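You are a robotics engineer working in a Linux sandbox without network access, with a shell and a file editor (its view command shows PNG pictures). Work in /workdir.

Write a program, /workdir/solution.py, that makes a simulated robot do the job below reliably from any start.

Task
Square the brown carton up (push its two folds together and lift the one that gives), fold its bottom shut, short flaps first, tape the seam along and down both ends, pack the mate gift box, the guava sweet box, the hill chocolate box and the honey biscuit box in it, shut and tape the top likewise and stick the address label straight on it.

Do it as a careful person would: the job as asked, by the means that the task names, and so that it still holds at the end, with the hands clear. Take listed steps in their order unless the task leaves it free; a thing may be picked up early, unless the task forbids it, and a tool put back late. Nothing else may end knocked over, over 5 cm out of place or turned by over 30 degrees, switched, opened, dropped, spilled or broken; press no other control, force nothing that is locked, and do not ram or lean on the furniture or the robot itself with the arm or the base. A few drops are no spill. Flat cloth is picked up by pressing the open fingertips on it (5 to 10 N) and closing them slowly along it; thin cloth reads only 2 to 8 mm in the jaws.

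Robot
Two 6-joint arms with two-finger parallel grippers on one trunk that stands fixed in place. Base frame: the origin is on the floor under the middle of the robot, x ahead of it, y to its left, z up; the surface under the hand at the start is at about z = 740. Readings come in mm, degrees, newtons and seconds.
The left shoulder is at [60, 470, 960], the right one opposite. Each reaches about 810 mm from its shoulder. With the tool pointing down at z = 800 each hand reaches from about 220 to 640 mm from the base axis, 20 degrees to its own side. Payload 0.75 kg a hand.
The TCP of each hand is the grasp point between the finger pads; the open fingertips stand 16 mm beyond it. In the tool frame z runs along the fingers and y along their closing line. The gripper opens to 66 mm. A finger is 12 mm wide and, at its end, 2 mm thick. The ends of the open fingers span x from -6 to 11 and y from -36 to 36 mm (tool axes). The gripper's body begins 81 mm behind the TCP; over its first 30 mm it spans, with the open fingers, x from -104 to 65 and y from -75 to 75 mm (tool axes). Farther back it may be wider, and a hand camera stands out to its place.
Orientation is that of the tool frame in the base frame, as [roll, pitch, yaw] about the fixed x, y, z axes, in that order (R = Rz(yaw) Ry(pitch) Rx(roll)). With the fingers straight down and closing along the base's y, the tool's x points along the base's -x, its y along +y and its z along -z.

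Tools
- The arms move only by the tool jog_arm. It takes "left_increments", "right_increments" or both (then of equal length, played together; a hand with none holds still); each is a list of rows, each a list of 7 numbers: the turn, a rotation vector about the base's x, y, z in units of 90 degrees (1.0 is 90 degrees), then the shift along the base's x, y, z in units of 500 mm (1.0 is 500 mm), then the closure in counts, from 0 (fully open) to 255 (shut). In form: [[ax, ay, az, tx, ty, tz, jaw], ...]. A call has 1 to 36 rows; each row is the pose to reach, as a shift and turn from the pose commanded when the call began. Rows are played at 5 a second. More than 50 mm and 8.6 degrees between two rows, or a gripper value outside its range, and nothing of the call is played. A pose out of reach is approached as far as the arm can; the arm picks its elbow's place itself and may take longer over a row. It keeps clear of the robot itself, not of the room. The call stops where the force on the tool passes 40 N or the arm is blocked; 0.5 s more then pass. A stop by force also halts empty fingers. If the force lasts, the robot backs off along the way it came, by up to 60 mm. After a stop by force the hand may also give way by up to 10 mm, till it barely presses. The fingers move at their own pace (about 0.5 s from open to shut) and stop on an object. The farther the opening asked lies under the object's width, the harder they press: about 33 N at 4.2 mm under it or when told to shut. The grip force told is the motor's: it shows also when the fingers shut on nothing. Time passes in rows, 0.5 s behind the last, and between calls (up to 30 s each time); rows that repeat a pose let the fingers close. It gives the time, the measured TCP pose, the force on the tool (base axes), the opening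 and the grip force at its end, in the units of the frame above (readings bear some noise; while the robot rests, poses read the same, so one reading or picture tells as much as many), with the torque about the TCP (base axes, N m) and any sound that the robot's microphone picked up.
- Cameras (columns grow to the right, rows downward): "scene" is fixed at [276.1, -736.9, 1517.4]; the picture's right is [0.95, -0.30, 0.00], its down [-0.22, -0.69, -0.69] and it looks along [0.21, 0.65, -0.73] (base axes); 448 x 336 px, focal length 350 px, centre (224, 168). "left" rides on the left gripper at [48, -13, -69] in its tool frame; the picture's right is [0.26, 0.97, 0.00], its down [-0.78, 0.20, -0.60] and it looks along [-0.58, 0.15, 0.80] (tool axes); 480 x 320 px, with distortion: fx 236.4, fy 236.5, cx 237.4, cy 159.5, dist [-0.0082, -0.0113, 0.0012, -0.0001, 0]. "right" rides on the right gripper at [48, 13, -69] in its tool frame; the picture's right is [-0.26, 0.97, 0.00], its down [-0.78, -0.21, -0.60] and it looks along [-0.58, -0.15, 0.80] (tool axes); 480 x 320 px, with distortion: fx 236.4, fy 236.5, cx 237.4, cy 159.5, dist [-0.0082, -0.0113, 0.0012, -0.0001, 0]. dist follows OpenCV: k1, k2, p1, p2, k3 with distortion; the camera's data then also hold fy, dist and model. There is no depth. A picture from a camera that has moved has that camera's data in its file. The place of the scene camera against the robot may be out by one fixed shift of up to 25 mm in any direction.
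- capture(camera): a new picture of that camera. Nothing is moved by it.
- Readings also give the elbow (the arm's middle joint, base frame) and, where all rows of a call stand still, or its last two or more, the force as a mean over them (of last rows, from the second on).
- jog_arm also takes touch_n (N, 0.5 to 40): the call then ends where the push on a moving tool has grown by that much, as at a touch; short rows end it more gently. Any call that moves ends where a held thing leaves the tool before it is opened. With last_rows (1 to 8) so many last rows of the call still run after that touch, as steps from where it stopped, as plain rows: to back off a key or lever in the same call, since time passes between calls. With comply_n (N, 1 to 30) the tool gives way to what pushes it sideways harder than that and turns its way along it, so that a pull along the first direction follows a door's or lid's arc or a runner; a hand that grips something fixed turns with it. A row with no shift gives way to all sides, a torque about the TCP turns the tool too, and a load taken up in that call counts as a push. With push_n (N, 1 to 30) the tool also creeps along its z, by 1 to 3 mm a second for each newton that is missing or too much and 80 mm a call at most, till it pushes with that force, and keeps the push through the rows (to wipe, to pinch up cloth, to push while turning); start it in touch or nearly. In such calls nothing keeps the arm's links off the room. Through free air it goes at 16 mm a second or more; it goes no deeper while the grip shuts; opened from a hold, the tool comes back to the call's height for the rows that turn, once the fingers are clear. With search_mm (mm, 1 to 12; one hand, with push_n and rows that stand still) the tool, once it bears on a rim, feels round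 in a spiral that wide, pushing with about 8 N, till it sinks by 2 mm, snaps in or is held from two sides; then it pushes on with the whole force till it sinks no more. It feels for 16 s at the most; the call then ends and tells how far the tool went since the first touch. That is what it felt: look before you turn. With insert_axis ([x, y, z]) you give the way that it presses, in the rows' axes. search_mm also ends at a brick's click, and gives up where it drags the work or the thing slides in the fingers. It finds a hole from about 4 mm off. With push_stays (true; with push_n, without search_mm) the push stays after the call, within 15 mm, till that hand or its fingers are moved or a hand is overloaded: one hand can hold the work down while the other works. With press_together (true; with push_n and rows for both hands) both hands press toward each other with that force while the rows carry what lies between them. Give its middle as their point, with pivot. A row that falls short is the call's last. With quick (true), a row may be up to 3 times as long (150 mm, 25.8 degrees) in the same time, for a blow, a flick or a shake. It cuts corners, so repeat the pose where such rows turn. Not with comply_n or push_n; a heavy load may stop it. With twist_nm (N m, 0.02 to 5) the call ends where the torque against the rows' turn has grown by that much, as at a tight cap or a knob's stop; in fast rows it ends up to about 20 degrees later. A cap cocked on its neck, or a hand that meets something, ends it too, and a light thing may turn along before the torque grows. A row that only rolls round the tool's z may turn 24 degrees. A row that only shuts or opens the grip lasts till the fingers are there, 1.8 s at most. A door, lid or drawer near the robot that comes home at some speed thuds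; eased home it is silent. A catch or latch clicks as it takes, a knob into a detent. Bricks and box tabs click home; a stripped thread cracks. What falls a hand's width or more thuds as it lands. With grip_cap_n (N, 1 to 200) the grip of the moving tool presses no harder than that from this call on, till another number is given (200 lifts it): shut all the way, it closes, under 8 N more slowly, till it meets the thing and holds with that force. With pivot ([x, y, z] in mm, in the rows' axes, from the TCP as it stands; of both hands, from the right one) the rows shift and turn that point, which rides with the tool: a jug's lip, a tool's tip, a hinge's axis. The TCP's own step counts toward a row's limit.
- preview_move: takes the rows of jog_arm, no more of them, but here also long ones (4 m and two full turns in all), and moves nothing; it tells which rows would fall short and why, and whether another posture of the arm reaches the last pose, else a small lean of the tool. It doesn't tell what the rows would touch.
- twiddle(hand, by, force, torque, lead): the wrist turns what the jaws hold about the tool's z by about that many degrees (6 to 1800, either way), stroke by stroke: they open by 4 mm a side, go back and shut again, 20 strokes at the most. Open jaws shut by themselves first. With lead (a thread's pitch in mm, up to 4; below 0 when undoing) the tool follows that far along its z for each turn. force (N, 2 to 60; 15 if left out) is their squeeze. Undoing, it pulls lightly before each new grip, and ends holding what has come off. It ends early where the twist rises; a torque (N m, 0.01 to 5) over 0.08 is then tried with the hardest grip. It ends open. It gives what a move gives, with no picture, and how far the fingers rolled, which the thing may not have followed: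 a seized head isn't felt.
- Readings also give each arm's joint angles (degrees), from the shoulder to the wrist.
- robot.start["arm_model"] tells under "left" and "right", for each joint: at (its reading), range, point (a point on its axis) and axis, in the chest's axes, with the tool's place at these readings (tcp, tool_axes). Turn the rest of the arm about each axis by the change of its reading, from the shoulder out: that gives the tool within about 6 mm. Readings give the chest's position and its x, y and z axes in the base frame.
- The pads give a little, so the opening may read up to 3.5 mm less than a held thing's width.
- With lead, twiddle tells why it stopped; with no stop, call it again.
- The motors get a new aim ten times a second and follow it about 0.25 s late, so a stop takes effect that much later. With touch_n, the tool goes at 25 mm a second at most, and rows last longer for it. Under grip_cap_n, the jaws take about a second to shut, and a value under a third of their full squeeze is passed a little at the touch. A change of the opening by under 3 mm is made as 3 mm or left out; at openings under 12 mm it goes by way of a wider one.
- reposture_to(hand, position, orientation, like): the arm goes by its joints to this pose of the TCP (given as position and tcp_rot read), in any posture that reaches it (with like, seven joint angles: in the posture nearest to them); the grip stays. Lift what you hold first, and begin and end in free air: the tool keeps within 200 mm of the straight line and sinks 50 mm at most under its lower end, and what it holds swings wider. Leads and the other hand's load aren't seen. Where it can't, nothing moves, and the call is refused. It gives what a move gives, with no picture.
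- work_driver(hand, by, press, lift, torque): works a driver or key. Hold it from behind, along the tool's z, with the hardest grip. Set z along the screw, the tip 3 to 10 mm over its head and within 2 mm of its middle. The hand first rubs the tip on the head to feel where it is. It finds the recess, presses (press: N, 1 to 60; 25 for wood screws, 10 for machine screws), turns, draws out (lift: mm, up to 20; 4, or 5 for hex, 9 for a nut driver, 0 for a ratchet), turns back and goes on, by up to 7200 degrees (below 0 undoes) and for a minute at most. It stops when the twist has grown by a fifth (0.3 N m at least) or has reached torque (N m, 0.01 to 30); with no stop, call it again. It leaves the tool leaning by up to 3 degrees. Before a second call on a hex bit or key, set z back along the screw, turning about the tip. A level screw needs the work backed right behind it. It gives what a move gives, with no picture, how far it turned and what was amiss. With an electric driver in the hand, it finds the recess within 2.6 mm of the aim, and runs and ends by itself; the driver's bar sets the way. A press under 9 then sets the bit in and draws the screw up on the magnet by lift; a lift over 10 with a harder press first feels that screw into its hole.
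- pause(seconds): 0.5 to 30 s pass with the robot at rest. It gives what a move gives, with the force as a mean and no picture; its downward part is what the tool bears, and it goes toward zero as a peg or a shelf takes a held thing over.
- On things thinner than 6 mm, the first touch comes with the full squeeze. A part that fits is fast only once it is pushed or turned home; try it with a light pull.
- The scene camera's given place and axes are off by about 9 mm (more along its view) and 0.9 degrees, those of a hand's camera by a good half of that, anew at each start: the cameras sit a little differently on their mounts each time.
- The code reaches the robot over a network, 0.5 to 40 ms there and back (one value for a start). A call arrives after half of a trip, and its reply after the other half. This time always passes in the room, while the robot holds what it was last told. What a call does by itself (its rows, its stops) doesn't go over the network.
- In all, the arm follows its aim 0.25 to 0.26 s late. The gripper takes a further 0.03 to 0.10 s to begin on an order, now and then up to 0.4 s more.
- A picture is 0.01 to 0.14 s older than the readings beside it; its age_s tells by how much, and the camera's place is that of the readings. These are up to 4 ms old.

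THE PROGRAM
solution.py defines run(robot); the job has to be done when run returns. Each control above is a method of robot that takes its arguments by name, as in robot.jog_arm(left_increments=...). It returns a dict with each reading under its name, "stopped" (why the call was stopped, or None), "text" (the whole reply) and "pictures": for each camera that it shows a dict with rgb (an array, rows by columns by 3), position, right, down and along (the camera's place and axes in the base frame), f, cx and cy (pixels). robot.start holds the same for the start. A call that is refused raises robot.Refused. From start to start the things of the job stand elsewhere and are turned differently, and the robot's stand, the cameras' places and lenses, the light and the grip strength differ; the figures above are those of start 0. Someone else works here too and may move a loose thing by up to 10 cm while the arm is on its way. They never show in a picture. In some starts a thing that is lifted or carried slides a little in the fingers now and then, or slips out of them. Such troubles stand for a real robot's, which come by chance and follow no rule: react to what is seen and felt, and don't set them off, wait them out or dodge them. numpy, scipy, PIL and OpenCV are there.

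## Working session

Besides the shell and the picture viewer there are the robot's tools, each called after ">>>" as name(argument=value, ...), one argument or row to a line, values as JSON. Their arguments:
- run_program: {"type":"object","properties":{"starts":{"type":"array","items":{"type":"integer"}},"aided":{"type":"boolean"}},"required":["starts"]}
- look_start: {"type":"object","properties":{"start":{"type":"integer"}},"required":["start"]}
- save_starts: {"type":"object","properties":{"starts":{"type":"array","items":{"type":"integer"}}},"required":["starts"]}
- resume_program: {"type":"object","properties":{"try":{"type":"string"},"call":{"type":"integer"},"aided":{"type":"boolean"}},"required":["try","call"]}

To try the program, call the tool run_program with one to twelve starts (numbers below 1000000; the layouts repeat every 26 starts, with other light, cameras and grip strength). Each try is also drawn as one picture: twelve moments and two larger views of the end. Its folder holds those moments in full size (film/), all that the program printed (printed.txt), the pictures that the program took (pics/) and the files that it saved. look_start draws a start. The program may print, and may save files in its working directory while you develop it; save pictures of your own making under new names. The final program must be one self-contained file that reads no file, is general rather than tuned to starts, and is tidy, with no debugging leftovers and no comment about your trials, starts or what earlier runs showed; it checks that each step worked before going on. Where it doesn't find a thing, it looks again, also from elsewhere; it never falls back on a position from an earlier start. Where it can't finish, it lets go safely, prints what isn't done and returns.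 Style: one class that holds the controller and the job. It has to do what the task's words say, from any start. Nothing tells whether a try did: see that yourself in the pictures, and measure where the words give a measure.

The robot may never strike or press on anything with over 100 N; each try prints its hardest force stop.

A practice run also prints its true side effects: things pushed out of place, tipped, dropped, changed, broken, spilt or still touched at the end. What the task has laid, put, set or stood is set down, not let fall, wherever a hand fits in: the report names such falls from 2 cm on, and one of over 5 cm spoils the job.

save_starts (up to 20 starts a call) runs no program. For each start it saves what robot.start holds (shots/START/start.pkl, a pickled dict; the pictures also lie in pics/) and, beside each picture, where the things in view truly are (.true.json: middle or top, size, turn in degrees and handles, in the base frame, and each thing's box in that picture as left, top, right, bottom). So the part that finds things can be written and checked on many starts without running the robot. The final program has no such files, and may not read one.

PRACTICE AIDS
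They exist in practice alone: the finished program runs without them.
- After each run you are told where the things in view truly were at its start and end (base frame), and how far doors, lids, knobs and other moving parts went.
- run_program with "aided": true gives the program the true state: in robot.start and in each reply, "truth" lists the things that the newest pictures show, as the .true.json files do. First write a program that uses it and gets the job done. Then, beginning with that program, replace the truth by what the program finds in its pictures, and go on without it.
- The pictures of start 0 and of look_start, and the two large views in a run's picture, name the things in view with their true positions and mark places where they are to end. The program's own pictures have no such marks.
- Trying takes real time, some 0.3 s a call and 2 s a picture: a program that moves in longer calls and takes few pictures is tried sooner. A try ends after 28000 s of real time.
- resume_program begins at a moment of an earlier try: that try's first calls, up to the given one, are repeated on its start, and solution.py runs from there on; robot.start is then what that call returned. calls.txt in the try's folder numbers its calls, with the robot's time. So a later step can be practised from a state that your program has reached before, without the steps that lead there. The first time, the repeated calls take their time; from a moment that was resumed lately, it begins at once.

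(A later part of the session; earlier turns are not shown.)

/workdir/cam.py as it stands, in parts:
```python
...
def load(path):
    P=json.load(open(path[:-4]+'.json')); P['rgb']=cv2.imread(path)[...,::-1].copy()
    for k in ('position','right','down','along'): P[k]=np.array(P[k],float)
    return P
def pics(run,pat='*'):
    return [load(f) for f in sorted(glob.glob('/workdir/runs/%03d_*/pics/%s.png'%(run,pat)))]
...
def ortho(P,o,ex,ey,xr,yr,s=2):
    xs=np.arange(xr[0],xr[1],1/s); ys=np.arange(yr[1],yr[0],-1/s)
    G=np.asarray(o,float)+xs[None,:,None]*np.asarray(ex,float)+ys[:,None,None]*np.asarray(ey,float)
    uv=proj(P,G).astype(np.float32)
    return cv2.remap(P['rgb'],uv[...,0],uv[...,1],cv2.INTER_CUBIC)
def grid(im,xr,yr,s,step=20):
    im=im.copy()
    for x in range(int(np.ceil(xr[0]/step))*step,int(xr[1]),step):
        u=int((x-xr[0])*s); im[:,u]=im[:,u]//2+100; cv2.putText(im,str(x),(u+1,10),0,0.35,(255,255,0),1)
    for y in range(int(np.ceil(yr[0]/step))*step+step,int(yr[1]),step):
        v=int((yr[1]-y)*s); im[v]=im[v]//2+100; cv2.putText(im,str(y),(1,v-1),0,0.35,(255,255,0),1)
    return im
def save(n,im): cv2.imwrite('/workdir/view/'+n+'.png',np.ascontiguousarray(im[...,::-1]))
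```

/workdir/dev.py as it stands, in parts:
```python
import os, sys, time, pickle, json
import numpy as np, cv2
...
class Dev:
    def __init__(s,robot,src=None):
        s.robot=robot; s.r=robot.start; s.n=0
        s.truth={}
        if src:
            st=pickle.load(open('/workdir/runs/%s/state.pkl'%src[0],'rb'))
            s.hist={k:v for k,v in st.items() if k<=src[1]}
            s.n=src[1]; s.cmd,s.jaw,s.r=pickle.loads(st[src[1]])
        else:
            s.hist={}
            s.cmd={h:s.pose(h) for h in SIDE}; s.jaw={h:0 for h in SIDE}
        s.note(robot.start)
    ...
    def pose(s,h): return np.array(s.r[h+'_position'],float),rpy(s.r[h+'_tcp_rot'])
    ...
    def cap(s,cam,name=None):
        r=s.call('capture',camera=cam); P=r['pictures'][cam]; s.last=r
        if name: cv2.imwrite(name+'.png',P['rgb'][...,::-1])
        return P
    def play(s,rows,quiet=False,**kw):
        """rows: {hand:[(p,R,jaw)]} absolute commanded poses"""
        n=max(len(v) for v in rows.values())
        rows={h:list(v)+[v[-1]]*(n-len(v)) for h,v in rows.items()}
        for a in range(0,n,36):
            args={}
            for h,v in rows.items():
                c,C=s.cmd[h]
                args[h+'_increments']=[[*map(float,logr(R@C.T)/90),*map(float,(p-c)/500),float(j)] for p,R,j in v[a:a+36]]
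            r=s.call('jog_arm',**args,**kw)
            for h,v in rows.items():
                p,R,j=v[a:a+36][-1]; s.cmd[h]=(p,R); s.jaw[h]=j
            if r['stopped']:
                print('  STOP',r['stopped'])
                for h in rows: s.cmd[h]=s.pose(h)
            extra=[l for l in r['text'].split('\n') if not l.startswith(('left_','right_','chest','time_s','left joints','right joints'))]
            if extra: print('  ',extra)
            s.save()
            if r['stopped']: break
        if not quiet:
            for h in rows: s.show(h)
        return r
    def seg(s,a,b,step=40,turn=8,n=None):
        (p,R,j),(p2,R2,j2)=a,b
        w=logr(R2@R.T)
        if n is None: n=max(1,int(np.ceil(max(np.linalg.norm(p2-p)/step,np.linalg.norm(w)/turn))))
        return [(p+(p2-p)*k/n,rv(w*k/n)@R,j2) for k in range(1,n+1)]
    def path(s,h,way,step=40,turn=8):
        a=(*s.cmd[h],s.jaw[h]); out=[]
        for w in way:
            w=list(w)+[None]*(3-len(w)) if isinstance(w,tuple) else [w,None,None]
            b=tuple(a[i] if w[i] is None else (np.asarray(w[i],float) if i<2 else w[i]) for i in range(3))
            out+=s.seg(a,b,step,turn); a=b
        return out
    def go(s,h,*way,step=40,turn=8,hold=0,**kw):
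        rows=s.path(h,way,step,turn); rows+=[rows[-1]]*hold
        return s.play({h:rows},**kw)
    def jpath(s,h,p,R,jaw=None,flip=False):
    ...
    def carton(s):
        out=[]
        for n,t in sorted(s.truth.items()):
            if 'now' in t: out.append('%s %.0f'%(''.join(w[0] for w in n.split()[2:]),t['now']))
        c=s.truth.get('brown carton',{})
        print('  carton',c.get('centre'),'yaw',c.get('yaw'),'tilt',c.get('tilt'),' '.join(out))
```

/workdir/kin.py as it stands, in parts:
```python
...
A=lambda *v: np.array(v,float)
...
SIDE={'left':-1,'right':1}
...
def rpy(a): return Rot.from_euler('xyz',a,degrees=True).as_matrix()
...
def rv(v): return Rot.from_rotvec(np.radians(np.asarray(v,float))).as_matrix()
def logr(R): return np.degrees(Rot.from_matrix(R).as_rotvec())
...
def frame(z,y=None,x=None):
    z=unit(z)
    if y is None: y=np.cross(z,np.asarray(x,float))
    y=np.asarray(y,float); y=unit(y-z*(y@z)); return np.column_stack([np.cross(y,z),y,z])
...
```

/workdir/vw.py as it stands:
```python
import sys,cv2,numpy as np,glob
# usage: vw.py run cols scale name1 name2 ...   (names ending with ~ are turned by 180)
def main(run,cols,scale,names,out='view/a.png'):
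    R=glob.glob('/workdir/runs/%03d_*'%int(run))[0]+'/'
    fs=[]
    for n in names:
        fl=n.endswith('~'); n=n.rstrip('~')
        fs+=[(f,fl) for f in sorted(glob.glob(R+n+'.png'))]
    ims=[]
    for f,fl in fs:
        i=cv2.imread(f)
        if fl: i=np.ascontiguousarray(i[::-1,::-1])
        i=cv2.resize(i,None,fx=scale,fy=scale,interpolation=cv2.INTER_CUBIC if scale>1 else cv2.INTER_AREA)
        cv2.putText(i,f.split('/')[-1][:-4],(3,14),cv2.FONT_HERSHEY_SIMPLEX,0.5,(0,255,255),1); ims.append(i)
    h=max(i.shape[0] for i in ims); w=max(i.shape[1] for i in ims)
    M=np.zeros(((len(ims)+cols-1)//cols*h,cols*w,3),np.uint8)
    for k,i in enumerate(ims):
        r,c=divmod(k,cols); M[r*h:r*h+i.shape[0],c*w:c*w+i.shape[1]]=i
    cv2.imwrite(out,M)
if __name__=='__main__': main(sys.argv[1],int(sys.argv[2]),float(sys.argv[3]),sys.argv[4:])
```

```bash
cd /workdir; head -22 runs/006_start0/printed.txt; python3 - <<'EOF'
from cam import *
from kin import *
import pickle
P=pics(6,'*right')
st=pickle.load(open('runs/006_start0/state.pkl','rb'))
ims=[]
for k,n in zip((1,2,3,4),(2,4,6,8)):
    r=pickle.loads(st[n])[2]; p=np.array(r['left_position']); R=rpy(r['left_tcp_rot'])
    ex=R[:,0] if k in(1,4) else R[:,1]
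    xr=(-130,130); yr=(-40,200)
    ims.append(grid(np.clip(ortho(P[k],p,ex,-R[:,2],xr,yr,1.8).astype(float)**0.6*9.2,0,255).astype(np.uint8),xr,yr,1.8))
save('b',np.hstack(ims))
EOF
python3 vw.py 6 4 1 s1 s3 s5 s6
```

```text
#1  r p [ 363.7 -145.8 1050.8] e [ 0.7  1.4 -3.5] [-0.7  2.   1.2] F [6.6 3.8 0.1] w 66.0 q [  25    2  112   73   60 -102]
#2  l p [350.1 101.5 963.8] e [0.1 1.5 3.8] [-0.3 -0.4 -0.3] F [0.7 0.  2.3] w 66.0 q [52 23 77  0 80 52]
#4  l p [347.3 101.1 961. ] e [-2.7  1.1  1. ] [0.3 1.8 0. ] F [-4.8  5.5 -1.1] w 66.0 q [ 52  24  76   1  82 -39]
#6  l p [347.  100.5 961. ] e [-3.   0.5  1. ] [0.1 2.  0.1] F [-3.3  3.4 -0.4] w 0.0 q [ 52  24  76   2  82 -39]
#8  l p [351.7 101.3 954.7] e [ 1.7  1.3 -5.3] [ 0.3  0.1 -0.1] F [ 4.7 -4.8  0.2] w 0.0 q [52 24 77  0 80 52]
#11  r p [ 418.5 -447.3  837. ] e [-1.5  2.1  6.6] [ 1.  -0.4  0.3] F [0.2 0.3 2.7] w 66.0 q [-13  20 116  37  58 -37]
#12  l p [416.8 -20.3 814.4] e [-3.2  1.   2.5] [-0.3 -0.1  0.7] F [ 1.3 -0.4  2.3] w 0.0 q [45 45 79 54 36  6]
#13  l p [415.1 -18.4 772.1] e [-4.9  2.9  0.2] [-0.   0.2  0.7] F [-2.7  2.7  2.5] w 0.0 q [45 50 79 59 33  0]
  STOP stopped in row 4 (left hand): the force on the tool changed by as much as was asked; the commanded pose now lies on the row's line, as far along as the tool got
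   ["stopped in row 4 (left hand): the force on the tool changed by as much as was asked; the commanded pose now lies on the row's line, as far along as the tool got"]
#14  l p [414.3 -18.8 761.9] e [0. 0. 0.] [0. 0. 0.] F [-0.5  0.3 -0.7] w 0.0 q [45 51 79 60 33 -2]
tipL [414.4 -29.5 750. ]
#15  r p [ 419.5 -448.5  799.6] e [-0.5  0.9  9.2] [ 0.7 -0.5  0.1] F [ 0.6 -0.1  2. ] w 66.0 q [-13  25 117  39  52 -41]
  STOP stopped in row 6 (right hand): the force on the tool changed by as much as was asked; the commanded pose now lies on the row's line, as far along as the tool got
   ["stopped in row 6 (right hand): the force on the tool changed by as much as was asked; the commanded pose now lies on the row's line, as far along as the tool got"]
#16  r p [ 419.1 -448.   773.3] e [0. 0. 0.] [0. 0. 0.] F [ 4.3 -1.2  1. ] w 65.7 q [-13  29 117  42  50 -45]
tipR [ 419.4 -468.   742.6]
  carton [420.0, -165.0, 742.0] yaw -90.0 tilt 0 bbf 0 btf 0 bw 178 fbf 0 ftf 0 lbf 0 ltf 0 lw 2 rbf -0 rw 2
#18  r p [ 419.1 -424.2  773.5] e [ 0.  -6.2 -0.8] [-0.3  0.4 -0.3] F [ 3.8 -4.   0. ] w 66.0 q [ -9  29 118  43  48 -42]
  carton [420.0, -155.0, 742.0] yaw -90.0 tilt 0 bbf 0 btf 0 bw 178 fbf 0 ftf 0 lbf 0 ltf 0 lw 2 rbf -0 rw 2
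#21  r p [ 414.1 -418.6  814.4] e [-5.  -2.3 -6.3] [-0.3  1.2  0.1] F [-0.5 -1.9 -5. ] w 66.0 q [-11  24 117  45  57 -42]
#21  l p [414.6 -18.4 762. ] e [0.3 0.4 0.1] [-0.   0.1  0.1] F [0.3 0.5 0.7] w 0.0 q [45 51 79 60 33 -2]
```

View /workdir/view/b.png

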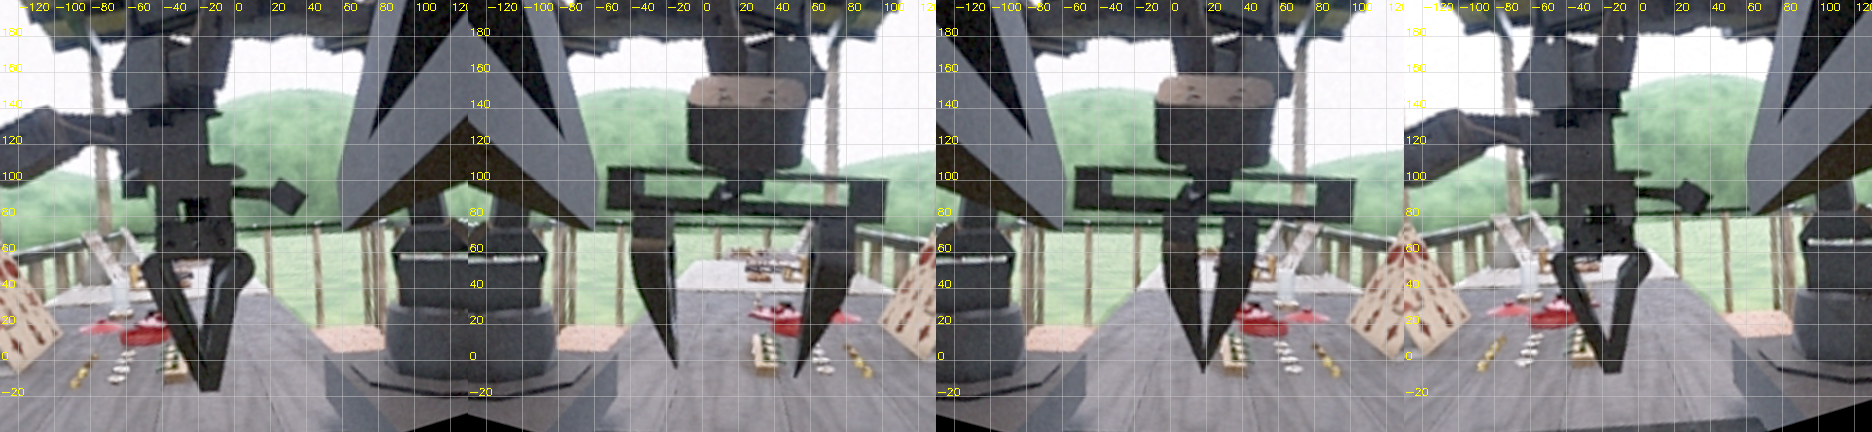

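View /workdir/view/a.png

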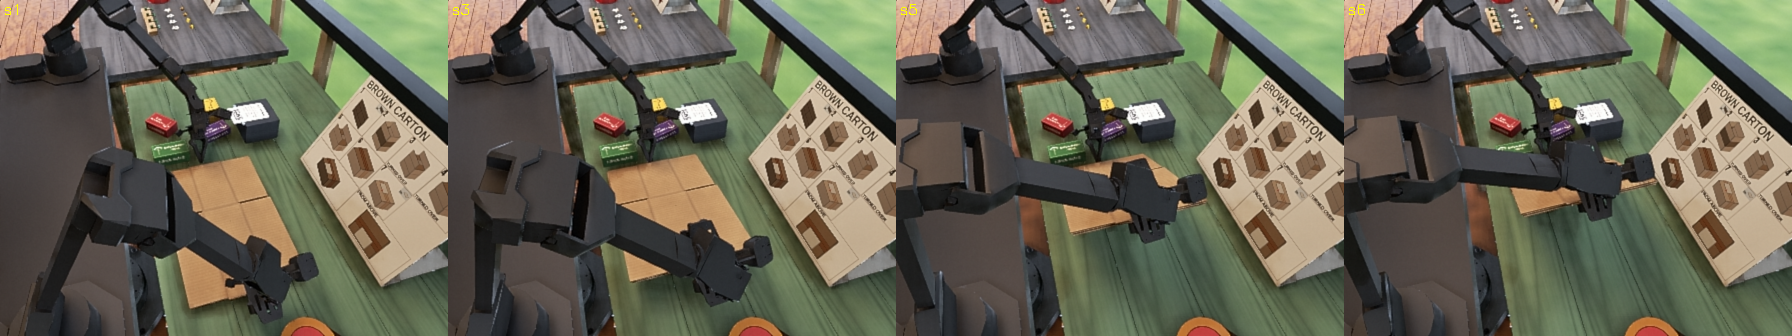

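```bash
cd /workdir; python3 - <<'EOF'
import re
s=open('dev.py').read()
s=s.replace("""                print('  STOP',r['stopped'])
                for h in rows: s.cmd[h]=s.pose(h)
            extra=[l for l in r['text'].split('\\n') if not l.startswith(('left_','right_','chest','time_s','left joints','right joints'))]""",
"""                print('  STOP',r['stopped'].replace("the commanded pose now lies on the row's line, as far along as the tool got",'~').replace('the force on the tool changed by as much as was asked','touch'))
                for h,v in rows.items():
                    P=np.array([c0[h][0]]+[w[0] for w in v[a:a+36]]); Rs=[c0[h][1]]+[w[1] for w in v[a:a+36]]
                    m=re.search(r'row (\\d+)',r['stopped']); k=int(m.group(1)) if m else len(P)-1
                    k=min(k,len(P)-1); u=P[k]-P[k-1]; p=s.pose(h)[0]
                    if "row's line" in r['stopped']:
                        s.cmd[h]=(P[k-1]+u*((p-P[k-1])@u/max(u@u,1e-6)),Rs[k])
                    else: s.cmd[h]=s.pose(h)
            extra=[l for l in r['text'].split('\\n') if not l.startswith(('left_','right_','chest','time_s','left joints','right joints','stopped in'))]""")
s=s.replace("            args={}\n","            args={}; c0=dict(s.cmd)\n").replace("import os, sys,","import re, os, sys,")
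s=s.replace("open('/workdir/runs/%s/state.pkl'%src[0],'rb')","open(glob.glob('/workdir/runs/%03d_*/state.pkl'%src[0])[0],'rb')").replace("import re,","import re, glob,")
s+='''
    def both(s,L,Rr,step=40,turn=8,hold=0,**kw):
        """L, Rr: lists of waypoints of equal length"""
        rows={'left':[],'right':[]}; a={h:(*s.cmd[h],s.jaw[h]) for h in rows}
        for wl,wr in zip(L,Rr):
            b={}
            for h,w in (('left',wl),('right',wr)):
                w=list(w)+[None]*(3-len(w)) if isinstance(w,tuple) else [w,None,None]
                b[h]=tuple(a[h][i] if w[i] is None else (np.asarray(w[i],float) if i<2 else w[i]) for i in range(3))
            n=max(len(s.seg(a[h],b[h],step,turn)) for h in rows)
            for h in rows: rows[h]+=s.seg(a[h],b[h],n=n)
            a=b
        for h in rows: rows[h]+=[rows[h][-1]]*hold
        return s.play(rows,**kw)
    def c(s,h): return s.cmd[h][0]
'''
open('dev.py','w').write(s)
EOF
cat > solution.py <<'EOF'
import sys; sys.path.insert(0,'/workdir')
from dev import *
def run(robot):
    d=Dev(robot,(6,20))
    d.go('left',d.c('left')+A(0,0,-12),hold=1)
    for k in range(7):
        d.both([d.c('left')+A(0,-8,0)],[d.c('right')+A(0,10,3)],step=4,hold=2)
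        d.cap('scene','s%d'%k); d.carton()
EOF
```

```text
(no output)
```

>>> resume_program(
  try="006_start0",
  call=20,
  aided=true,
)

```text
start 0: the program ran to its end; ended at 38 s after 15 calls; force stops 0; side effects: parcel right is still touched; parcel left is still touched; picture: runs/007_start0/film.png
truly, at the start (base frame, mm): brown carton middle [420.0, -165.0, 742.0], turned -90.0 degrees; mate gift box middle [330.0, 25.0, 760.0], turned 0.0 degrees; brown carton inside top [375.0, -165.0, 828.0], turned -90.0 degrees; guava sweet box middle [326.0, 167.0, 757.0], turned 131.0 degrees; hill chocolate box middle [481.0, 93.0, 753.0], turned -162.0 degrees; honey biscuit box middle [497.0, 194.0, 760.0], turned -89.0 degrees; address label middle [590.0, 80.0, 815.0], turned -90.0 degrees; brown carton left bottom flap middle [330.0, -130.0, 749.0], turned to 0.0 degrees (shut 90.0, open 0.0); brown carton front bottom flap middle [326.0, -165.0, 742.0], turned to 0.0 degrees (shut 90.0, open 0.0); brown carton left wall middle [420.0, -130.0, 749.0], turned to 2.0 degrees (shut 90.0, open 0.0); label feeder middle [616.0, 80.0, 777.0], turned -90.0 degrees; brown carton back bottom flap middle [326.0, -335.0, 752.0], turned to 0.0 degrees (shut 90.0, open 0.0); brown carton left top flap middle [510.0, -130.0, 749.0], turned to 0.0 degrees (shut 90.0, open 0.0); brown carton front top flap middle [514.0, -165.0, 742.0], turned to 0.0 degrees (shut 90.0, open 0.0); brown carton back wall middle [420.0, -335.0, 752.0], turned to 178.0 degrees (shut 90.0, open 0.0); brown carton right bottom flap middle [330.0, -370.0, 745.0], turned to -0.0 degrees (shut 90.0, open 0.0)
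truly, at the end (base frame, mm): brown carton middle [425.0, -106.0, 745.0], turned -91.0 degrees; mate gift box middle [330.0, 42.0, 760.0], turned 1.0 degrees; brown carton inside top [380.0, -102.0, 832.0], turned -91.0 degrees; guava sweet box middle [326.0, 167.0, 757.0], turned 131.0 degrees; hill chocolate box middle [490.0, 82.0, 753.0], turned -160.0 degrees; honey biscuit box middle [497.0, 194.0, 760.0], turned -89.0 degrees; address label middle [590.0, 80.0, 815.0], turned -90.0 degrees; brown carton left wall middle [425.0, -70.0, 751.0], turned to 2.0 degrees (shut 90.0, open 0.0); brown carton right wall middle [422.0, -311.0, 755.0], turned to 2.0 degrees (shut 90.0, open 0.0); brown carton left top flap middle [515.0, -71.0, 751.0], turned to 0.0 degrees (shut 90.0, open 0.0); brown carton front top flap middle [518.0, -107.0, 745.0], turned to 0.0 degrees (shut 90.0, open 0.0); brown carton back wall middle [422.0, -275.0, 760.0], turned to 178.0 degrees (shut 90.0, open 0.0); brown carton left bottom flap middle [335.0, -69.0, 751.0], turned to -0.1 degrees (shut 90.0, open 0.0); brown carton right bottom flap middle [332.0, -309.0, 755.0], turned to -0.0 degrees (shut 90.0, open 0.0); brown carton right top flap middle [512.0, -311.0, 755.0], turned to -0.0 degrees (shut 90.0, open 0.0); brown carton front bottom flap middle [331.0, -104.0, 745.0], turned to -0.0 degrees (shut 90.0, open 0.0)
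truly, parts that move: brown carton left bottom flap turns from 90 (shut) to 0 (open) degrees: 0 at the start, -0.1 to 0 on the way, -0.1 at the end; brown carton front bottom flap turns from 90 (shut) to 0 (open) degrees: 0 at the start, 0 to 0 on the way, -0 at the end; brown carton left wall turns from 90 (shut) to 0 (open) degrees: 2 at the start, 2 to 2 on the way, 2 at the end; brown carton back bottom flap turns from 90 (shut) to 0 (open) degrees: 0 at the start, 0 to 0 on the way, 0 at the end; brown carton left top flap turns from 90 (shut) to 0 (open) degrees: 0 at the start, 0 to 0 on the way, 0 at the end; brown carton front top flap turns from 90 (shut) to 0 (open) degrees: 0 at the start, 0 to 0 on the way, 0 at the end; brown carton back wall turns from 90 (shut) to 0 (open) degrees: 178 at the start, 178 to 178 on the way, 178 at the end; brown carton right bottom flap turns from 90 (shut) to 0 (open) degrees: -0 at the start, -0 to -0 on the way, -0 at the end
F [-7.7  6.6 11.2] w 0.0 q [45 51 78 61 32 -3]
#22  l p [420.9 -26.  763. ] e [ 6.6  0.8 13.1] [-0.8 -0.4  0.7] F [-6.9  8.3 10.8] w 0.0 q [45 52 76 60 32 -1]
#22  r p [ 417.3 -410.8  773.4] e [-1.8 -2.8 -3.9] [-0.1  0.6  0.1] F [ 4.5 -2.  -3.4] w 66.0 q [ -7  28 118  44  47 -42]
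  carton [420.0, -141.0, 742.0] yaw -90.0 tilt 0 bbf 0 btf 0 bw 178 lbf 0 ltf 0 lw 2 rbf -0 rtf -0 rw 2
#24  l p [424.4 -31.8 763.2] e [10.1  3.  13.3] [-0.8 -0.6  1. ] F [-6.   9.2 10.7] w 0.0 q [46 53 74 59 32  1]
#24  r p [ 417.  -402.2  776. ] e [-2.1 -4.2 -4.3] [-0.2  0.7 -0. ] F [ 4.7 -2.1 -4.8] w 66.0 q [ -6  28 118  44  47 -40]
  carton [420.0, -132.0, 742.0] yaw -90.0 tilt 0 bbf 0 btf 0 bw 178 ftf 0 lbf 0 ltf 0 lw 2 rbf -0 rtf -0 rw 2
#26  l p [426.4 -38.  763.3] e [12.1  4.8 13.4] [-0.9 -0.6  1.2] F [-5.7 10.1 10.2] w 0.0 q [46 54 72 57 33  3]
#26  r p [ 419.  -401.7  778. ] e [ -0.1 -13.7  -5.3] [-0.7  0.7 -1.2] F [ 4.9 -7.5 -5.4] w 66.0 q [ -5  27 118  44  46 -39]
  carton [420.0, -132.0, 743.0] yaw -90.0 tilt 0 bbf 0 btf 0 bw 178 ftf 0 lbf 0 ltf 0 lw 2 rbf -0 rtf -0 rw 2
#28  l p [430.1 -45.5 764.3] e [15.8  5.3 14.4] [-1.  -0.9  1.2] F [-5.3 10.7 10.7] w 0.0 q [46 55 70 55 33  5]
#28  r p [ 420.4 -397.   779.7] e [  1.3 -19.   -6.6] [-1.   0.5 -1.8] F [ 4.9 -9.7 -5.8] w 66.0 q [ -4  27 119  44  46 -38]
  carton [421.0, -128.0, 743.0] yaw -90.0 tilt 1 bbf 0 btf 0 bw 178 fbf 0 ftf 0 lbf 0 ltf 0 lw 2 rbf -0 rtf -0 rw 2
#30  l p [433.7 -51.1 765.3] e [19.4  7.7 15.4] [-1.1 -0.9  1.5] F [-5.1 11.1 10.8] w 0.0 q [46 56 68 54 34  8]
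#30  r p [ 420.9 -390.1  782.2] e [  1.8 -22.1  -7.1] [-1.1  0.6 -2. ] F [  5.3 -10.8  -6.3] w 66.0 q [ -3  26 119  45  45 -36]
  carton [423.0, -121.0, 744.0] yaw -90.0 tilt 1 bbf 0 btf 0 bw 178 fbf 0 ftf 0 lbf 0 ltf 0 lw 2 rbf -0 rtf -0 rw 2
#32  l p [436.4 -58.1 766.7] e [22.1  8.7 16.8] [-1.2 -1.   1.8] F [-4.7 12.2 11.8] w 0.0 q [47 57 65 52 34 10]
#32  r p [ 421.1 -381.5  784.5] e [  2.  -23.5  -7.8] [-1.3  0.6 -2.1] F [  4.9 -12.   -6.4] w 66.0 q [ -2  26 119  45  45 -35]
  carton [424.0, -113.0, 745.0] yaw -91.0 tilt 1 bbf 0 btf 0 bw 178 fbf 0 ftf 0 lbf -0 ltf 0 lw 2 rbf -0 rtf -0 rw 2
#34  l p [439.5 -65.3 768.2] e [25.2  9.5 18.3] [-1.3 -1.1  2. ] F [-5.3 12.9 12.7] w 0.0 q [47 58 62 50 34 12]
#34  r p [ 421.2 -374.1  786.9] e [  2.1 -26.1  -8.4] [-1.4  0.7 -2.4] F [  4.3 -12.6  -7. ] w 66.0 q [  0  26 119  45  44 -33]
  carton [425.0, -106.0, 745.0] yaw -91.0 tilt 2 bbf 0 btf 0 bw 178 fbf -0 ftf 0 lbf -0 ltf 0 lw 2 rbf -0 rtf -0 rw 2
```

```bash
cd /workdir; cat > solution.py <<'EOF'
import sys; sys.path.insert(0,'/workdir')
from dev import *
def tilt(t): return frame(A(0,np.sin(np.radians(t)),-np.cos(np.radians(t))),Y)
def run(robot):
    d=Dev(robot)
    RL=tilt(-20); RR=tilt(25)
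    tipL=A(0,0,16); tipR=A(0,0,16)
    d.play({'right':d.jpath('right',A(417,-372,790)-RR@tipR,RR,255),'left':d.jpath('left',A(417,66,790)-RL@tipL,RL,255)})
    d.both([A(417,66,732)-RL@tipL],[A(417,-372,732)-RR@tipR],step=10,hold=2)
    for h in SIDE: print('tip',d.pose(h)[0]+d.pose(h)[1]@tipL)
    for k in range(7):
        d.both([d.c('left')+A(0,-8,0)],[d.c('right')+A(0,10,5 if k>1 else 0)],step=4,hold=2)
        d.cap('scene','s%d'%k); d.carton()
EOF
```

```text
(no output)
```

>>> run_program(
  starts=[13],
  aided=true,
)

```text
start 13: the program ran to its end; ended at 15 s after 16 calls; force stops 1, the hardest at 40 N; side effects: parcel is still touched; parcel right is still touched; parcel left is still touched; picture: runs/008_start13/film.png
truly, at the start (base frame, mm): brown carton middle [417.0, -67.0, 742.0], turned -90.0 degrees; mate gift box middle [360.0, 134.0, 760.0], turned 50.0 degrees; brown carton inside top [372.0, -67.0, 828.0], turned -90.0 degrees; guava sweet box middle [309.0, 264.0, 757.0], turned -138.0 degrees; hill chocolate box middle [490.0, 172.0, 753.0], turned -16.0 degrees; honey biscuit box middle [434.0, 314.0, 760.0], turned -30.0 degrees; address label middle [613.0, 115.0, 815.0], turned -76.0 degrees; brown carton left bottom flap middle [327.0, -31.0, 749.0], turned to 0.0 degrees (shut 90.0, open 0.0); brown carton front bottom flap middle [323.0, -66.0, 742.0], turned to 0.0 degrees (shut 90.0, open 0.0); brown carton left wall middle [417.0, -32.0, 749.0], turned to 2.0 degrees (shut 90.0, open 0.0); brown carton left top flap middle [507.0, -32.0, 749.0], turned to 0.0 degrees (shut 90.0, open 0.0); brown carton back bottom flap middle [322.0, -236.0, 752.0], turned to 0.0 degrees (shut 90.0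, open 0.0); brown carton front top flap middle [510.0, -68.0, 742.0], turned to 0.0 degrees (shut 90.0, open 0.0); brown carton back wall middle [416.0, -237.0, 752.0], turned to 178.0 degrees (shut 90.0, open 0.0); brown carton back top flap middle [509.0, -237.0, 752.0], turned to 0.0 degrees (shut 90.0, open 0.0); label feeder middle [638.0, 121.0, 777.0], turned -76.0 degrees
truly, at the end (base frame, mm): brown carton middle [432.0, -70.0, 742.0], turned -93.0 degrees; mate gift box middle [360.0, 134.0, 760.0], turned 50.0 degrees; brown carton inside top [387.0, -67.0, 829.0], turned -93.0 degrees; guava sweet box middle [309.0, 264.0, 757.0], turned -138.0 degrees; hill chocolate box middle [490.0, 172.0, 753.0], turned -16.0 degrees; honey biscuit box middle [434.0, 314.0, 760.0], turned -30.0 degrees; address label middle [613.0, 115.0, 815.0], turned -76.0 degrees; brown carton left wall middle [433.0, -35.0, 749.0], turned to 2.0 degrees (shut 90.0, open 0.0); brown carton right wall middle [422.0, -275.0, 746.0], turned to 2.0 degrees (shut 90.0, open 0.0); red tape gun middle [470.0, -464.0, 769.0], turned 34.0 degrees; brown carton left bottom flap middle [343.0, -30.0, 749.0], turned to 0.0 degrees (shut 90.0, open 0.0); brown carton back wall middle [423.0, -240.0, 753.0], turned to 178.0 degrees (shut 90.0, open 0.0); brown carton left top flap middle [523.0, -39.0, 749.0], turned to 0.0 degrees (shut 90.0, open 0.0); brown carton front bottom flap middle [338.0, -65.0, 742.0], turned to 0.0 degrees (shut 90.0, open 0.0); brown carton back bottom flap middle [330.0, -235.0, 753.0], turned to 0.0 degrees (shut 90.0, open 0.0); brown carton back top flap middle [517.0, -244.0, 753.0], turned to 0.0 degrees (shut 90.0, open 0.0)
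truly, parts that move: brown carton left bottom flap turns from 90 (shut) to 0 (open) degrees: 0 at the start, 0 to 0 on the way, 0 at the end; brown carton front bottom flap turns from 90 (shut) to 0 (open) degrees: 0 at the start, 0 to 0 on the way, 0 at the end; brown carton left wall turns from 90 (shut) to 0 (open) degrees: 2 at the start, 2 to 2 on the way, 2 at the end; brown carton left top flap turns from 90 (shut) to 0 (open) degrees: 0 at the start, 0 to 0 on the way, 0 at the end; brown carton back bottom flap turns from 90 (shut) to 0 (open) degrees: 0 at the start, 0 to 0 on the way, 0 at the end; brown carton front top flap turns from 90 (shut) to 0 (open) degrees: 0 at the start, 0 to 0.1 on the way, 0.1 at the end; brown carton back wall turns from 90 (shut) to 0 (open) degrees: 178 at the start, 178 to 178 on the way, 178 at the end; brown carton back top flap turns from 90 (shut) to 0 (open) degrees: 0 at the start, 0 to 0 on the way, 0 at the end
3  0.2] F [-13.6  16.4  21.1] w 0.0 q [43 44 85 24 40 26]
#3  r p [ 413.7 -376.6  755.5] e [-3.3 -7.8  9. ] [ 1.4  0.1 -0.6] F [-4.1 -5.9  9.9] w 0.0 q [  1  29 120  44  39 -36]
  carton [417.0, -67.0, 742.0] yaw -90.0 tilt 0 bbf 0 btf 0 bw 178 fbf 0 ftf 0 lbf 0 ltf 0 lw 2
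#5  l p [418.2  65.5 758.6] e [ 1.2 10.  11.6] [-0.1  0.2  0.5] F [-12.6  16.8  20.7] w 0.0 q [43 45 83 23 40 28]
#5  r p [ 415.7 -371.4  755.7] e [ -1.3 -12.6   9.2] [ 1.1 -0.3 -1.5] F [-4.8 -8.3 10.8] w 0.0 q [  2  29 120  45  38 -35]
  carton [417.0, -67.0, 742.0] yaw -90.0 tilt 0 bbf 0 btf 0 bw 178 fbf 0 ftf 0 lbf 0 ltf 0 lw 2
#7  l p [423.1  62.3 758.5] e [ 6.1 14.8 11.5] [ 0.2 -0.1  0.8] F [-11.7  20.2  21.9] w 0.0 q [43 46 81 22 41 29]
#7  r p [ 414.2 -363.2  755.7] e [ -2.8 -14.4   4.2] [ 0.8  0.1 -1.3] F [-1.2 -8.6  4.1] w 0.0 q [  3  29 120  45  38 -33]
  carton [419.0, -65.0, 742.0] yaw -91.0 tilt 0 bbf 0 btf 0 bw 178 fbf 0 ftf 0 lbf 0 ltf 0 lw 2
#9  l p [428.9  60.7 758.4] e [11.9 21.2 11.4] [ 0.5 -0.1  1.3] F [-11.9  23.2  23.2] w 0.0 q [43 47 79 21 42 30]
#9  r p [ 414.7 -364.8  756. ] e [ -2.3 -26.   -0.5] [ 0.2  0.5 -2.5] F [ -1.4 -14.6  -1.2] w 0.0 q [  3  29 120  44  38 -31]
  carton [424.0, -67.0, 742.0] yaw -92.0 tilt 0 bbf 0 btf 0 bw 178 fbf 0 ftf 0 lbf 0 ltf 0 lw 2
#11  l p [434.8  58.7 758.6] e [17.8 27.2 11.6] [ 0.8 -0.2  1.8] F [-12.4  26.7  24.7] w 0.0 q [43 48 77 20 43 31]
#11  r p [ 416.2 -366.7  756.1] e [ -0.8 -37.9  -5.4] [-0.4  0.7 -3.8] F [ -1.8 -20.3  -4.7] w 0.0 q [  3  29 120  43  37 -29]
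  carton [428.0, -69.0, 742.0] yaw -92.0 tilt 0 bbf 0 btf 0 bw 178 fbf 0 ftf 0 lbf 0 ltf 0 lw 2
  STOP stopped in row 3 (left hand): the force on the tool passed its limit at 40 N (the readings are from after the stop); the commanded pose is now the measured one
   ['stops so far: 1, the hardest at 40 N']
#13  l p [436.8  58.  759. ] e [0. 0. 0.] [0. 0. 0.] F [ 3.5 -1.4  4.2] w 0.0 q [43 48 77 20 43 32]
#13  r p [ 417.2 -367.5  757.9] e [0. 0. 0.] [0. 0. 0.] F [-1.1 -0.8 -0.3] w 0.0 q [  3  29 120  43  37 -28]
  carton [430.0, -70.0, 742.0] yaw -92.0 tilt 0 bbf 0 btf 0 bw 178 fbf 0 ftf 0 lbf 0 ltf 0 lw 2
   ['stops so far: 1, the hardest at 40 N']
#15  l p [438.4  57.9 759.2] e [1.6 7.9 0.2] [ 0.5 -0.2 -0.1] F [-7.4 10.1  2.7] w 0.0 q [43 48 76 19 44 32]
#15  r p [ 416.8 -367.3  757.8] e [-0.4 -9.8 -5.1] [-0.1  0.5 -0.9] F [ 1.2 -4.8 -3.4] w 0.0 q [  3  29 120  43  37 -27]
  carton [432.0, -70.0, 742.0] yaw -93.0 tilt 0 bbf 0 btf 0 bw 178 fbf 0 ftf 0 lbf 0 ltf 0 lw 2
```

```bash
cd /workdir; cat > solution.py <<'EOF'
import sys; sys.path.insert(0,'/workdir')
from dev import *
def tilt(t): return frame(A(0,np.sin(np.radians(t)),-np.cos(np.radians(t))),Y)
def run(robot):
    d=Dev(robot,(8,8))
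    d.both([d.c('left')+A(-8,-3,10)],[d.c('right')+A(0,10,5)],step=4,hold=2)
    for k in range(8):
        d.both([d.c('left')+A(-1,-1,0)],[d.c('right')+A(0,5,9)],step=4,hold=2)
        d.cap('scene','s%d'%k); d.carton()
EOF
```

```text
(no output)
```

>>> resume_program(
  try="008_start13",
  call=8,
  aided=true,
)

```text
start 13: the program ran to its end; ended at 23 s after 17 calls; force stops 0; side effects: parcel right is still touched; parcel left is still touched; picture: runs/009_start13/film.png
truly, at the start (base frame, mm): brown carton middle [417.0, -67.0, 742.0], turned -90.0 degrees; mate gift box middle [360.0, 134.0, 760.0], turned 50.0 degrees; brown carton inside top [372.0, -67.0, 828.0], turned -90.0 degrees; guava sweet box middle [309.0, 264.0, 757.0], turned -138.0 degrees; hill chocolate box middle [490.0, 172.0, 753.0], turned -16.0 degrees; honey biscuit box middle [434.0, 314.0, 760.0], turned -30.0 degrees; address label middle [613.0, 115.0, 815.0], turned -76.0 degrees; brown carton left bottom flap middle [327.0, -31.0, 749.0], turned to 0.0 degrees (shut 90.0, open 0.0); brown carton front bottom flap middle [323.0, -66.0, 742.0], turned to 0.0 degrees (shut 90.0, open 0.0); brown carton left wall middle [417.0, -32.0, 749.0], turned to 2.0 degrees (shut 90.0, open 0.0); brown carton left top flap middle [507.0, -32.0, 749.0], turned to 0.0 degrees (shut 90.0, open 0.0); brown carton back bottom flap middle [322.0, -236.0, 752.0], turned to 0.0 degrees (shut 90.0, open 0.0); brown carton front top flap middle [510.0, -68.0, 742.0], turned to 0.0 degrees (shut 90.0, open 0.0); brown carton back wall middle [416.0, -237.0, 752.0], turned to 178.0 degrees (shut 90.0, open 0.0); brown carton back top flap middle [509.0,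 -237.0, 752.0], turned to 0.0 degrees (shut 90.0, open 0.0); label feeder middle [638.0, 121.0, 777.0], turned -76.0 degrees
truly, at the end (base frame, mm): brown carton middle [424.0, -63.0, 761.0], turned -89.0 degrees; mate gift box middle [360.0, 134.0, 760.0], turned 50.0 degrees; brown carton inside top [380.0, -50.0, 847.0], turned -89.0 degrees; guava sweet box middle [309.0, 264.0, 757.0], turned -138.0 degrees; hill chocolate box middle [490.0, 172.0, 753.0], turned -16.0 degrees; honey biscuit box middle [434.0, 314.0, 760.0], turned -30.0 degrees; address label middle [613.0, 115.0, 815.0], turned -76.0 degrees; brown carton left wall middle [424.0, -27.0, 762.0], turned to 2.0 degrees (shut 90.0, open 0.0); brown carton right wall middle [429.0, -265.0, 798.0], turned to 2.0 degrees (shut 90.0, open 0.0); red tape gun middle [470.0, -464.0, 769.0], turned 34.0 degrees; brown carton left bottom flap middle [334.0, -29.0, 762.0], turned to 0.0 degrees (shut 90.0, open 0.0); brown carton left top flap middle [513.0, -25.0, 762.0], turned to 0.0 degrees (shut 90.0, open 0.0); brown carton back wall middle [428.0, -229.0, 799.0], turned to 178.0 degrees (shut 90.0, open 0.0); brown carton front bottom flap middle [331.0, -65.0, 761.0], turned to 0.0 degrees (shut 90.0, open 0.0); brown carton front top flap middle [518.0, -61.0, 761.0], turned to 0.0 degrees (shut 90.0, open 0.0); brown carton back bottom flap middle [335.0, -231.0, 799.0], turned to 0.0 degrees (shut 90.0, open 0.0)
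truly, parts that move: brown carton left bottom flap turns from 90 (shut) to 0 (open) degrees: 0 at the start, 0 to 0 on the way, 0 at the end; brown carton front bottom flap turns from 90 (shut) to 0 (open) degrees: 0 at the start, 0 to 0 on the way, 0 at the end; brown carton left wall turns from 90 (shut) to 0 (open) degrees: 2 at the start, 2 to 2 on the way, 2 at the end; brown carton left top flap turns from 90 (shut) to 0 (open) degrees: 0 at the start, 0 to 0 on the way, 0 at the end; brown carton back bottom flap turns from 90 (shut) to 0 (open) degrees: 0 at the start, 0 to 0 on the way, 0 at the end; brown carton front top flap turns from 90 (shut) to 0 (open) degrees: 0 at the start, 0 to 0 on the way, 0 at the end; brown carton back wall turns from 90 (shut) to 0 (open) degrees: 178 at the start, 178 to 178 on the way, 178 at the end; brown carton back top flap turns from 90 (shut) to 0 (open) degrees: 0 at the start, 0 to 0 on the way, 0 at the end
1 bbf 0 btf 0 bw 178 fbf 0 ftf 0 lbf 0 ltf 0 lw 2
#12  l p [422.9  63.6 758.6] e [15.9 21.1  1.6] [ 0.2 -0.4  2. ] F [4.  7.2 7.9] w 0.0 q [43 45 82 21 40 30]
#12  r p [ 417.7 -362.3  770.4] e [  0.7 -33.5  -4.1] [-0.3  0.5 -3.5] F [ -1.2 -16.4  -4.8] w 0.0 q [  4  27 119  42  39 -27]
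  carton [421.0, -65.0, 746.0] yaw -90.0 tilt 2 bbf 0 btf 0 bw 178 fbf 0 ftf 0 lbf 0 ltf 0 lw 2
#14  l p [422.9  63.6 758.8] e [16.9 22.1  1.8] [ 0.2 -0.4  2.1] F [2.3 8.6 8.4] w 0.0 q [43 45 82 21 40 30]
#14  r p [ 420.  -361.8  779.5] e [  3. -38.  -4.] [-0.4  0.3 -4.1] F [ -0.1 -18.6  -4.8] w 0.0 q [  4  25 119  40  39 -24]
  carton [421.0, -64.0, 749.0] yaw -90.0 tilt 3 bbf 0 btf 0 bw 178 fbf 0 ftf 0 lbf 0 ltf 0 lw 2
#16  l p [422.9  63.7 758.8] e [17.9 23.2  1.8] [ 0.2 -0.4  2.2] F [4.1 8.  9.3] w 0.0 q [43 45 82 21 40 30]
#16  r p [ 421.6 -361.2  788.2] e [  4.6 -42.4  -4.3] [-0.6  0.2 -4.5] F [ -0.8 -20.8  -3.8] w 0.0 q [  4  24 119  39  40 -22]
  carton [422.0, -64.0, 751.0] yaw -90.0 tilt 4 bbf 0 btf 0 bw 178 fbf 0 ftf 0 lbf 0 ltf 0 lw 2
#18  l p [423.   63.9 758.7] e [19.  24.4  1.7] [ 0.2 -0.4  2.3] F [ 4.1  9.  10. ] w 0.0 q [43 45 82 21 40 31]
#18  r p [ 424.1 -360.4  797.8] e [  7.1 -46.6  -3.7] [-0.8  0.  -5. ] F [ -0.  -22.5  -2.9] w 0.0 q [  4  23 119  38  41 -20]
  carton [423.0, -64.0, 754.0] yaw -90.0 tilt 6 bbf 0 btf 0 bw 178 fbf 0 ftf 0 lbf 0 ltf 0 lw 2
#20  l p [422.9  64.  758.7] e [19.9 25.5  1.7] [ 0.3 -0.3  2.5] F [3.4 9.7 9.6] w 0.0 q [43 45 82 21 40 31]
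#20  r p [ 426.4 -359.4  806.7] e [  9.4 -50.6  -3.8] [-0.9 -0.1 -5.4] F [ -0.2 -24.3  -2.3] w 0.0 q [  5  22 118  37  42 -18]
  carton [423.0, -64.0, 756.0] yaw -89.0 tilt 7 bbf 0 btf 0 bw 178 fbf 0 ftf 0 lbf 0 ltf 0 lw 2
#22  l p [422.8  64.2 758.7] e [20.8 26.7  1.7] [ 0.3 -0.3  2.6] F [ 3.8 10.2 10.1] w 0.0 q [43 45 82 21 40 31]
#22  r p [ 427.7 -357.8  816. ] e [ 10.7 -54.   -3.5] [-1.1 -0.2 -5.8] F [ -0.6 -26.   -1.7] w 0.0 q [  5  20 118  36  43 -16]
  carton [424.0, -63.0, 759.0] yaw -89.0 tilt 8 bbf 0 btf 0 bw 178 fbf 0 ftf 0 lbf 0 ltf 0 lw 2
  STOP stopped in row 4 (right hand): the arm was blocked (hand on something outside); the commanded pose is now the measured one
   ['stops so far: 1']
#24  l p [422.9  64.1 759. ] e [0. 0. 0.] [0. 0. 0.] F [1.5 0.4 3.4] w 0.0 q [43 45 82 21 40 31]
#24  r p [ 430.2 -356.6  823.1] e [0. 0. 0.] [0. 0. 0.] F [-0.7  0.   1. ] w 0.0 q [  5  19 117  35  44 -15]
  carton [424.0, -63.0, 761.0] yaw -89.0 tilt 9 bbf 0 btf 0 bw 178 fbf 0 ftf 0 lbf 0 ltf 0 lw 2
```

```bash
cd /workdir; cat >> dev.py <<'EOF'
    def tip(s,h,t): p,R=s.pose(h); return p+R@t
    def settle(s,goals,tol=1.0,n=5,rot=True):
        """goals {h:(p,R)}: corrects the command till the reading is at the goal"""
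        for k in range(n):
            rows={}; bad=False
            for h,(p,R) in goals.items():
                m,M=s.pose(h); c,C=s.cmd[h]; e=p-m; w=logr(R@M.T)*rot
                bad|=np.linalg.norm(e)>tol
                rows[h]=s.seg((c,C,s.jaw[h]),(c+e,rv(w)@C,s.jaw[h]))
            print('   settle',{h[0]:goals[h][0]-s.pose(h)[0] for h in goals})
            if not bad: return
            s.play(rows,quiet=True)
EOF
cat > solution.py <<'EOF'
import sys; sys.path.insert(0,'/workdir')
from dev import *
def tilt(t): return frame(A(0,np.sin(np.radians(t)),-np.cos(np.radians(t))),Y)
def run(robot):
    d=Dev(robot)
    RL=tilt(-35); RR=tilt(35)
    tipL=A(0,33,16); tipR=A(0,-33,16)
    d.play({'right':d.jpath('right',A(417,-372,790)-RR@tipR,RR,0),'left':d.jpath('left',A(417,66,790)-RL@tipL,RL,0)})
    d.both([A(417,66,765)-RL@tipL],[A(417,-372,765)-RR@tipR],step=10)
    d.settle({'left':(A(417,66,765)-RL@tipL,RL),'right':(A(417,-372,765)-RR@tipR,RR)})
    for k in range(6):
        d.both([d.c('left')-Z*5],[d.c('right')-Z*5],quiet=True)
        print('tips',d.tip('left',tipL),d.r['left_force'],d.tip('right',tipR),d.r['right_force'])
    d.cap('left','l0'); d.cap('right','r0')
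    pr=d.tip('right',tipR); pr[2]+=9
    d.settle({'right':(pr-RR@tipR,RR)})
    d.cap('right','r1')
    for k in range(9):
        d.both([d.c('left')+A(-2,-5,0)],[d.c('right')+A(0,10 if k<5 else 6,0 if k<5 else 6)],step=4,hold=2)
        d.cap('right','s%d'%k); d.carton()
    d.cap('left','l1')
EOF
```

```text
(no output)
```

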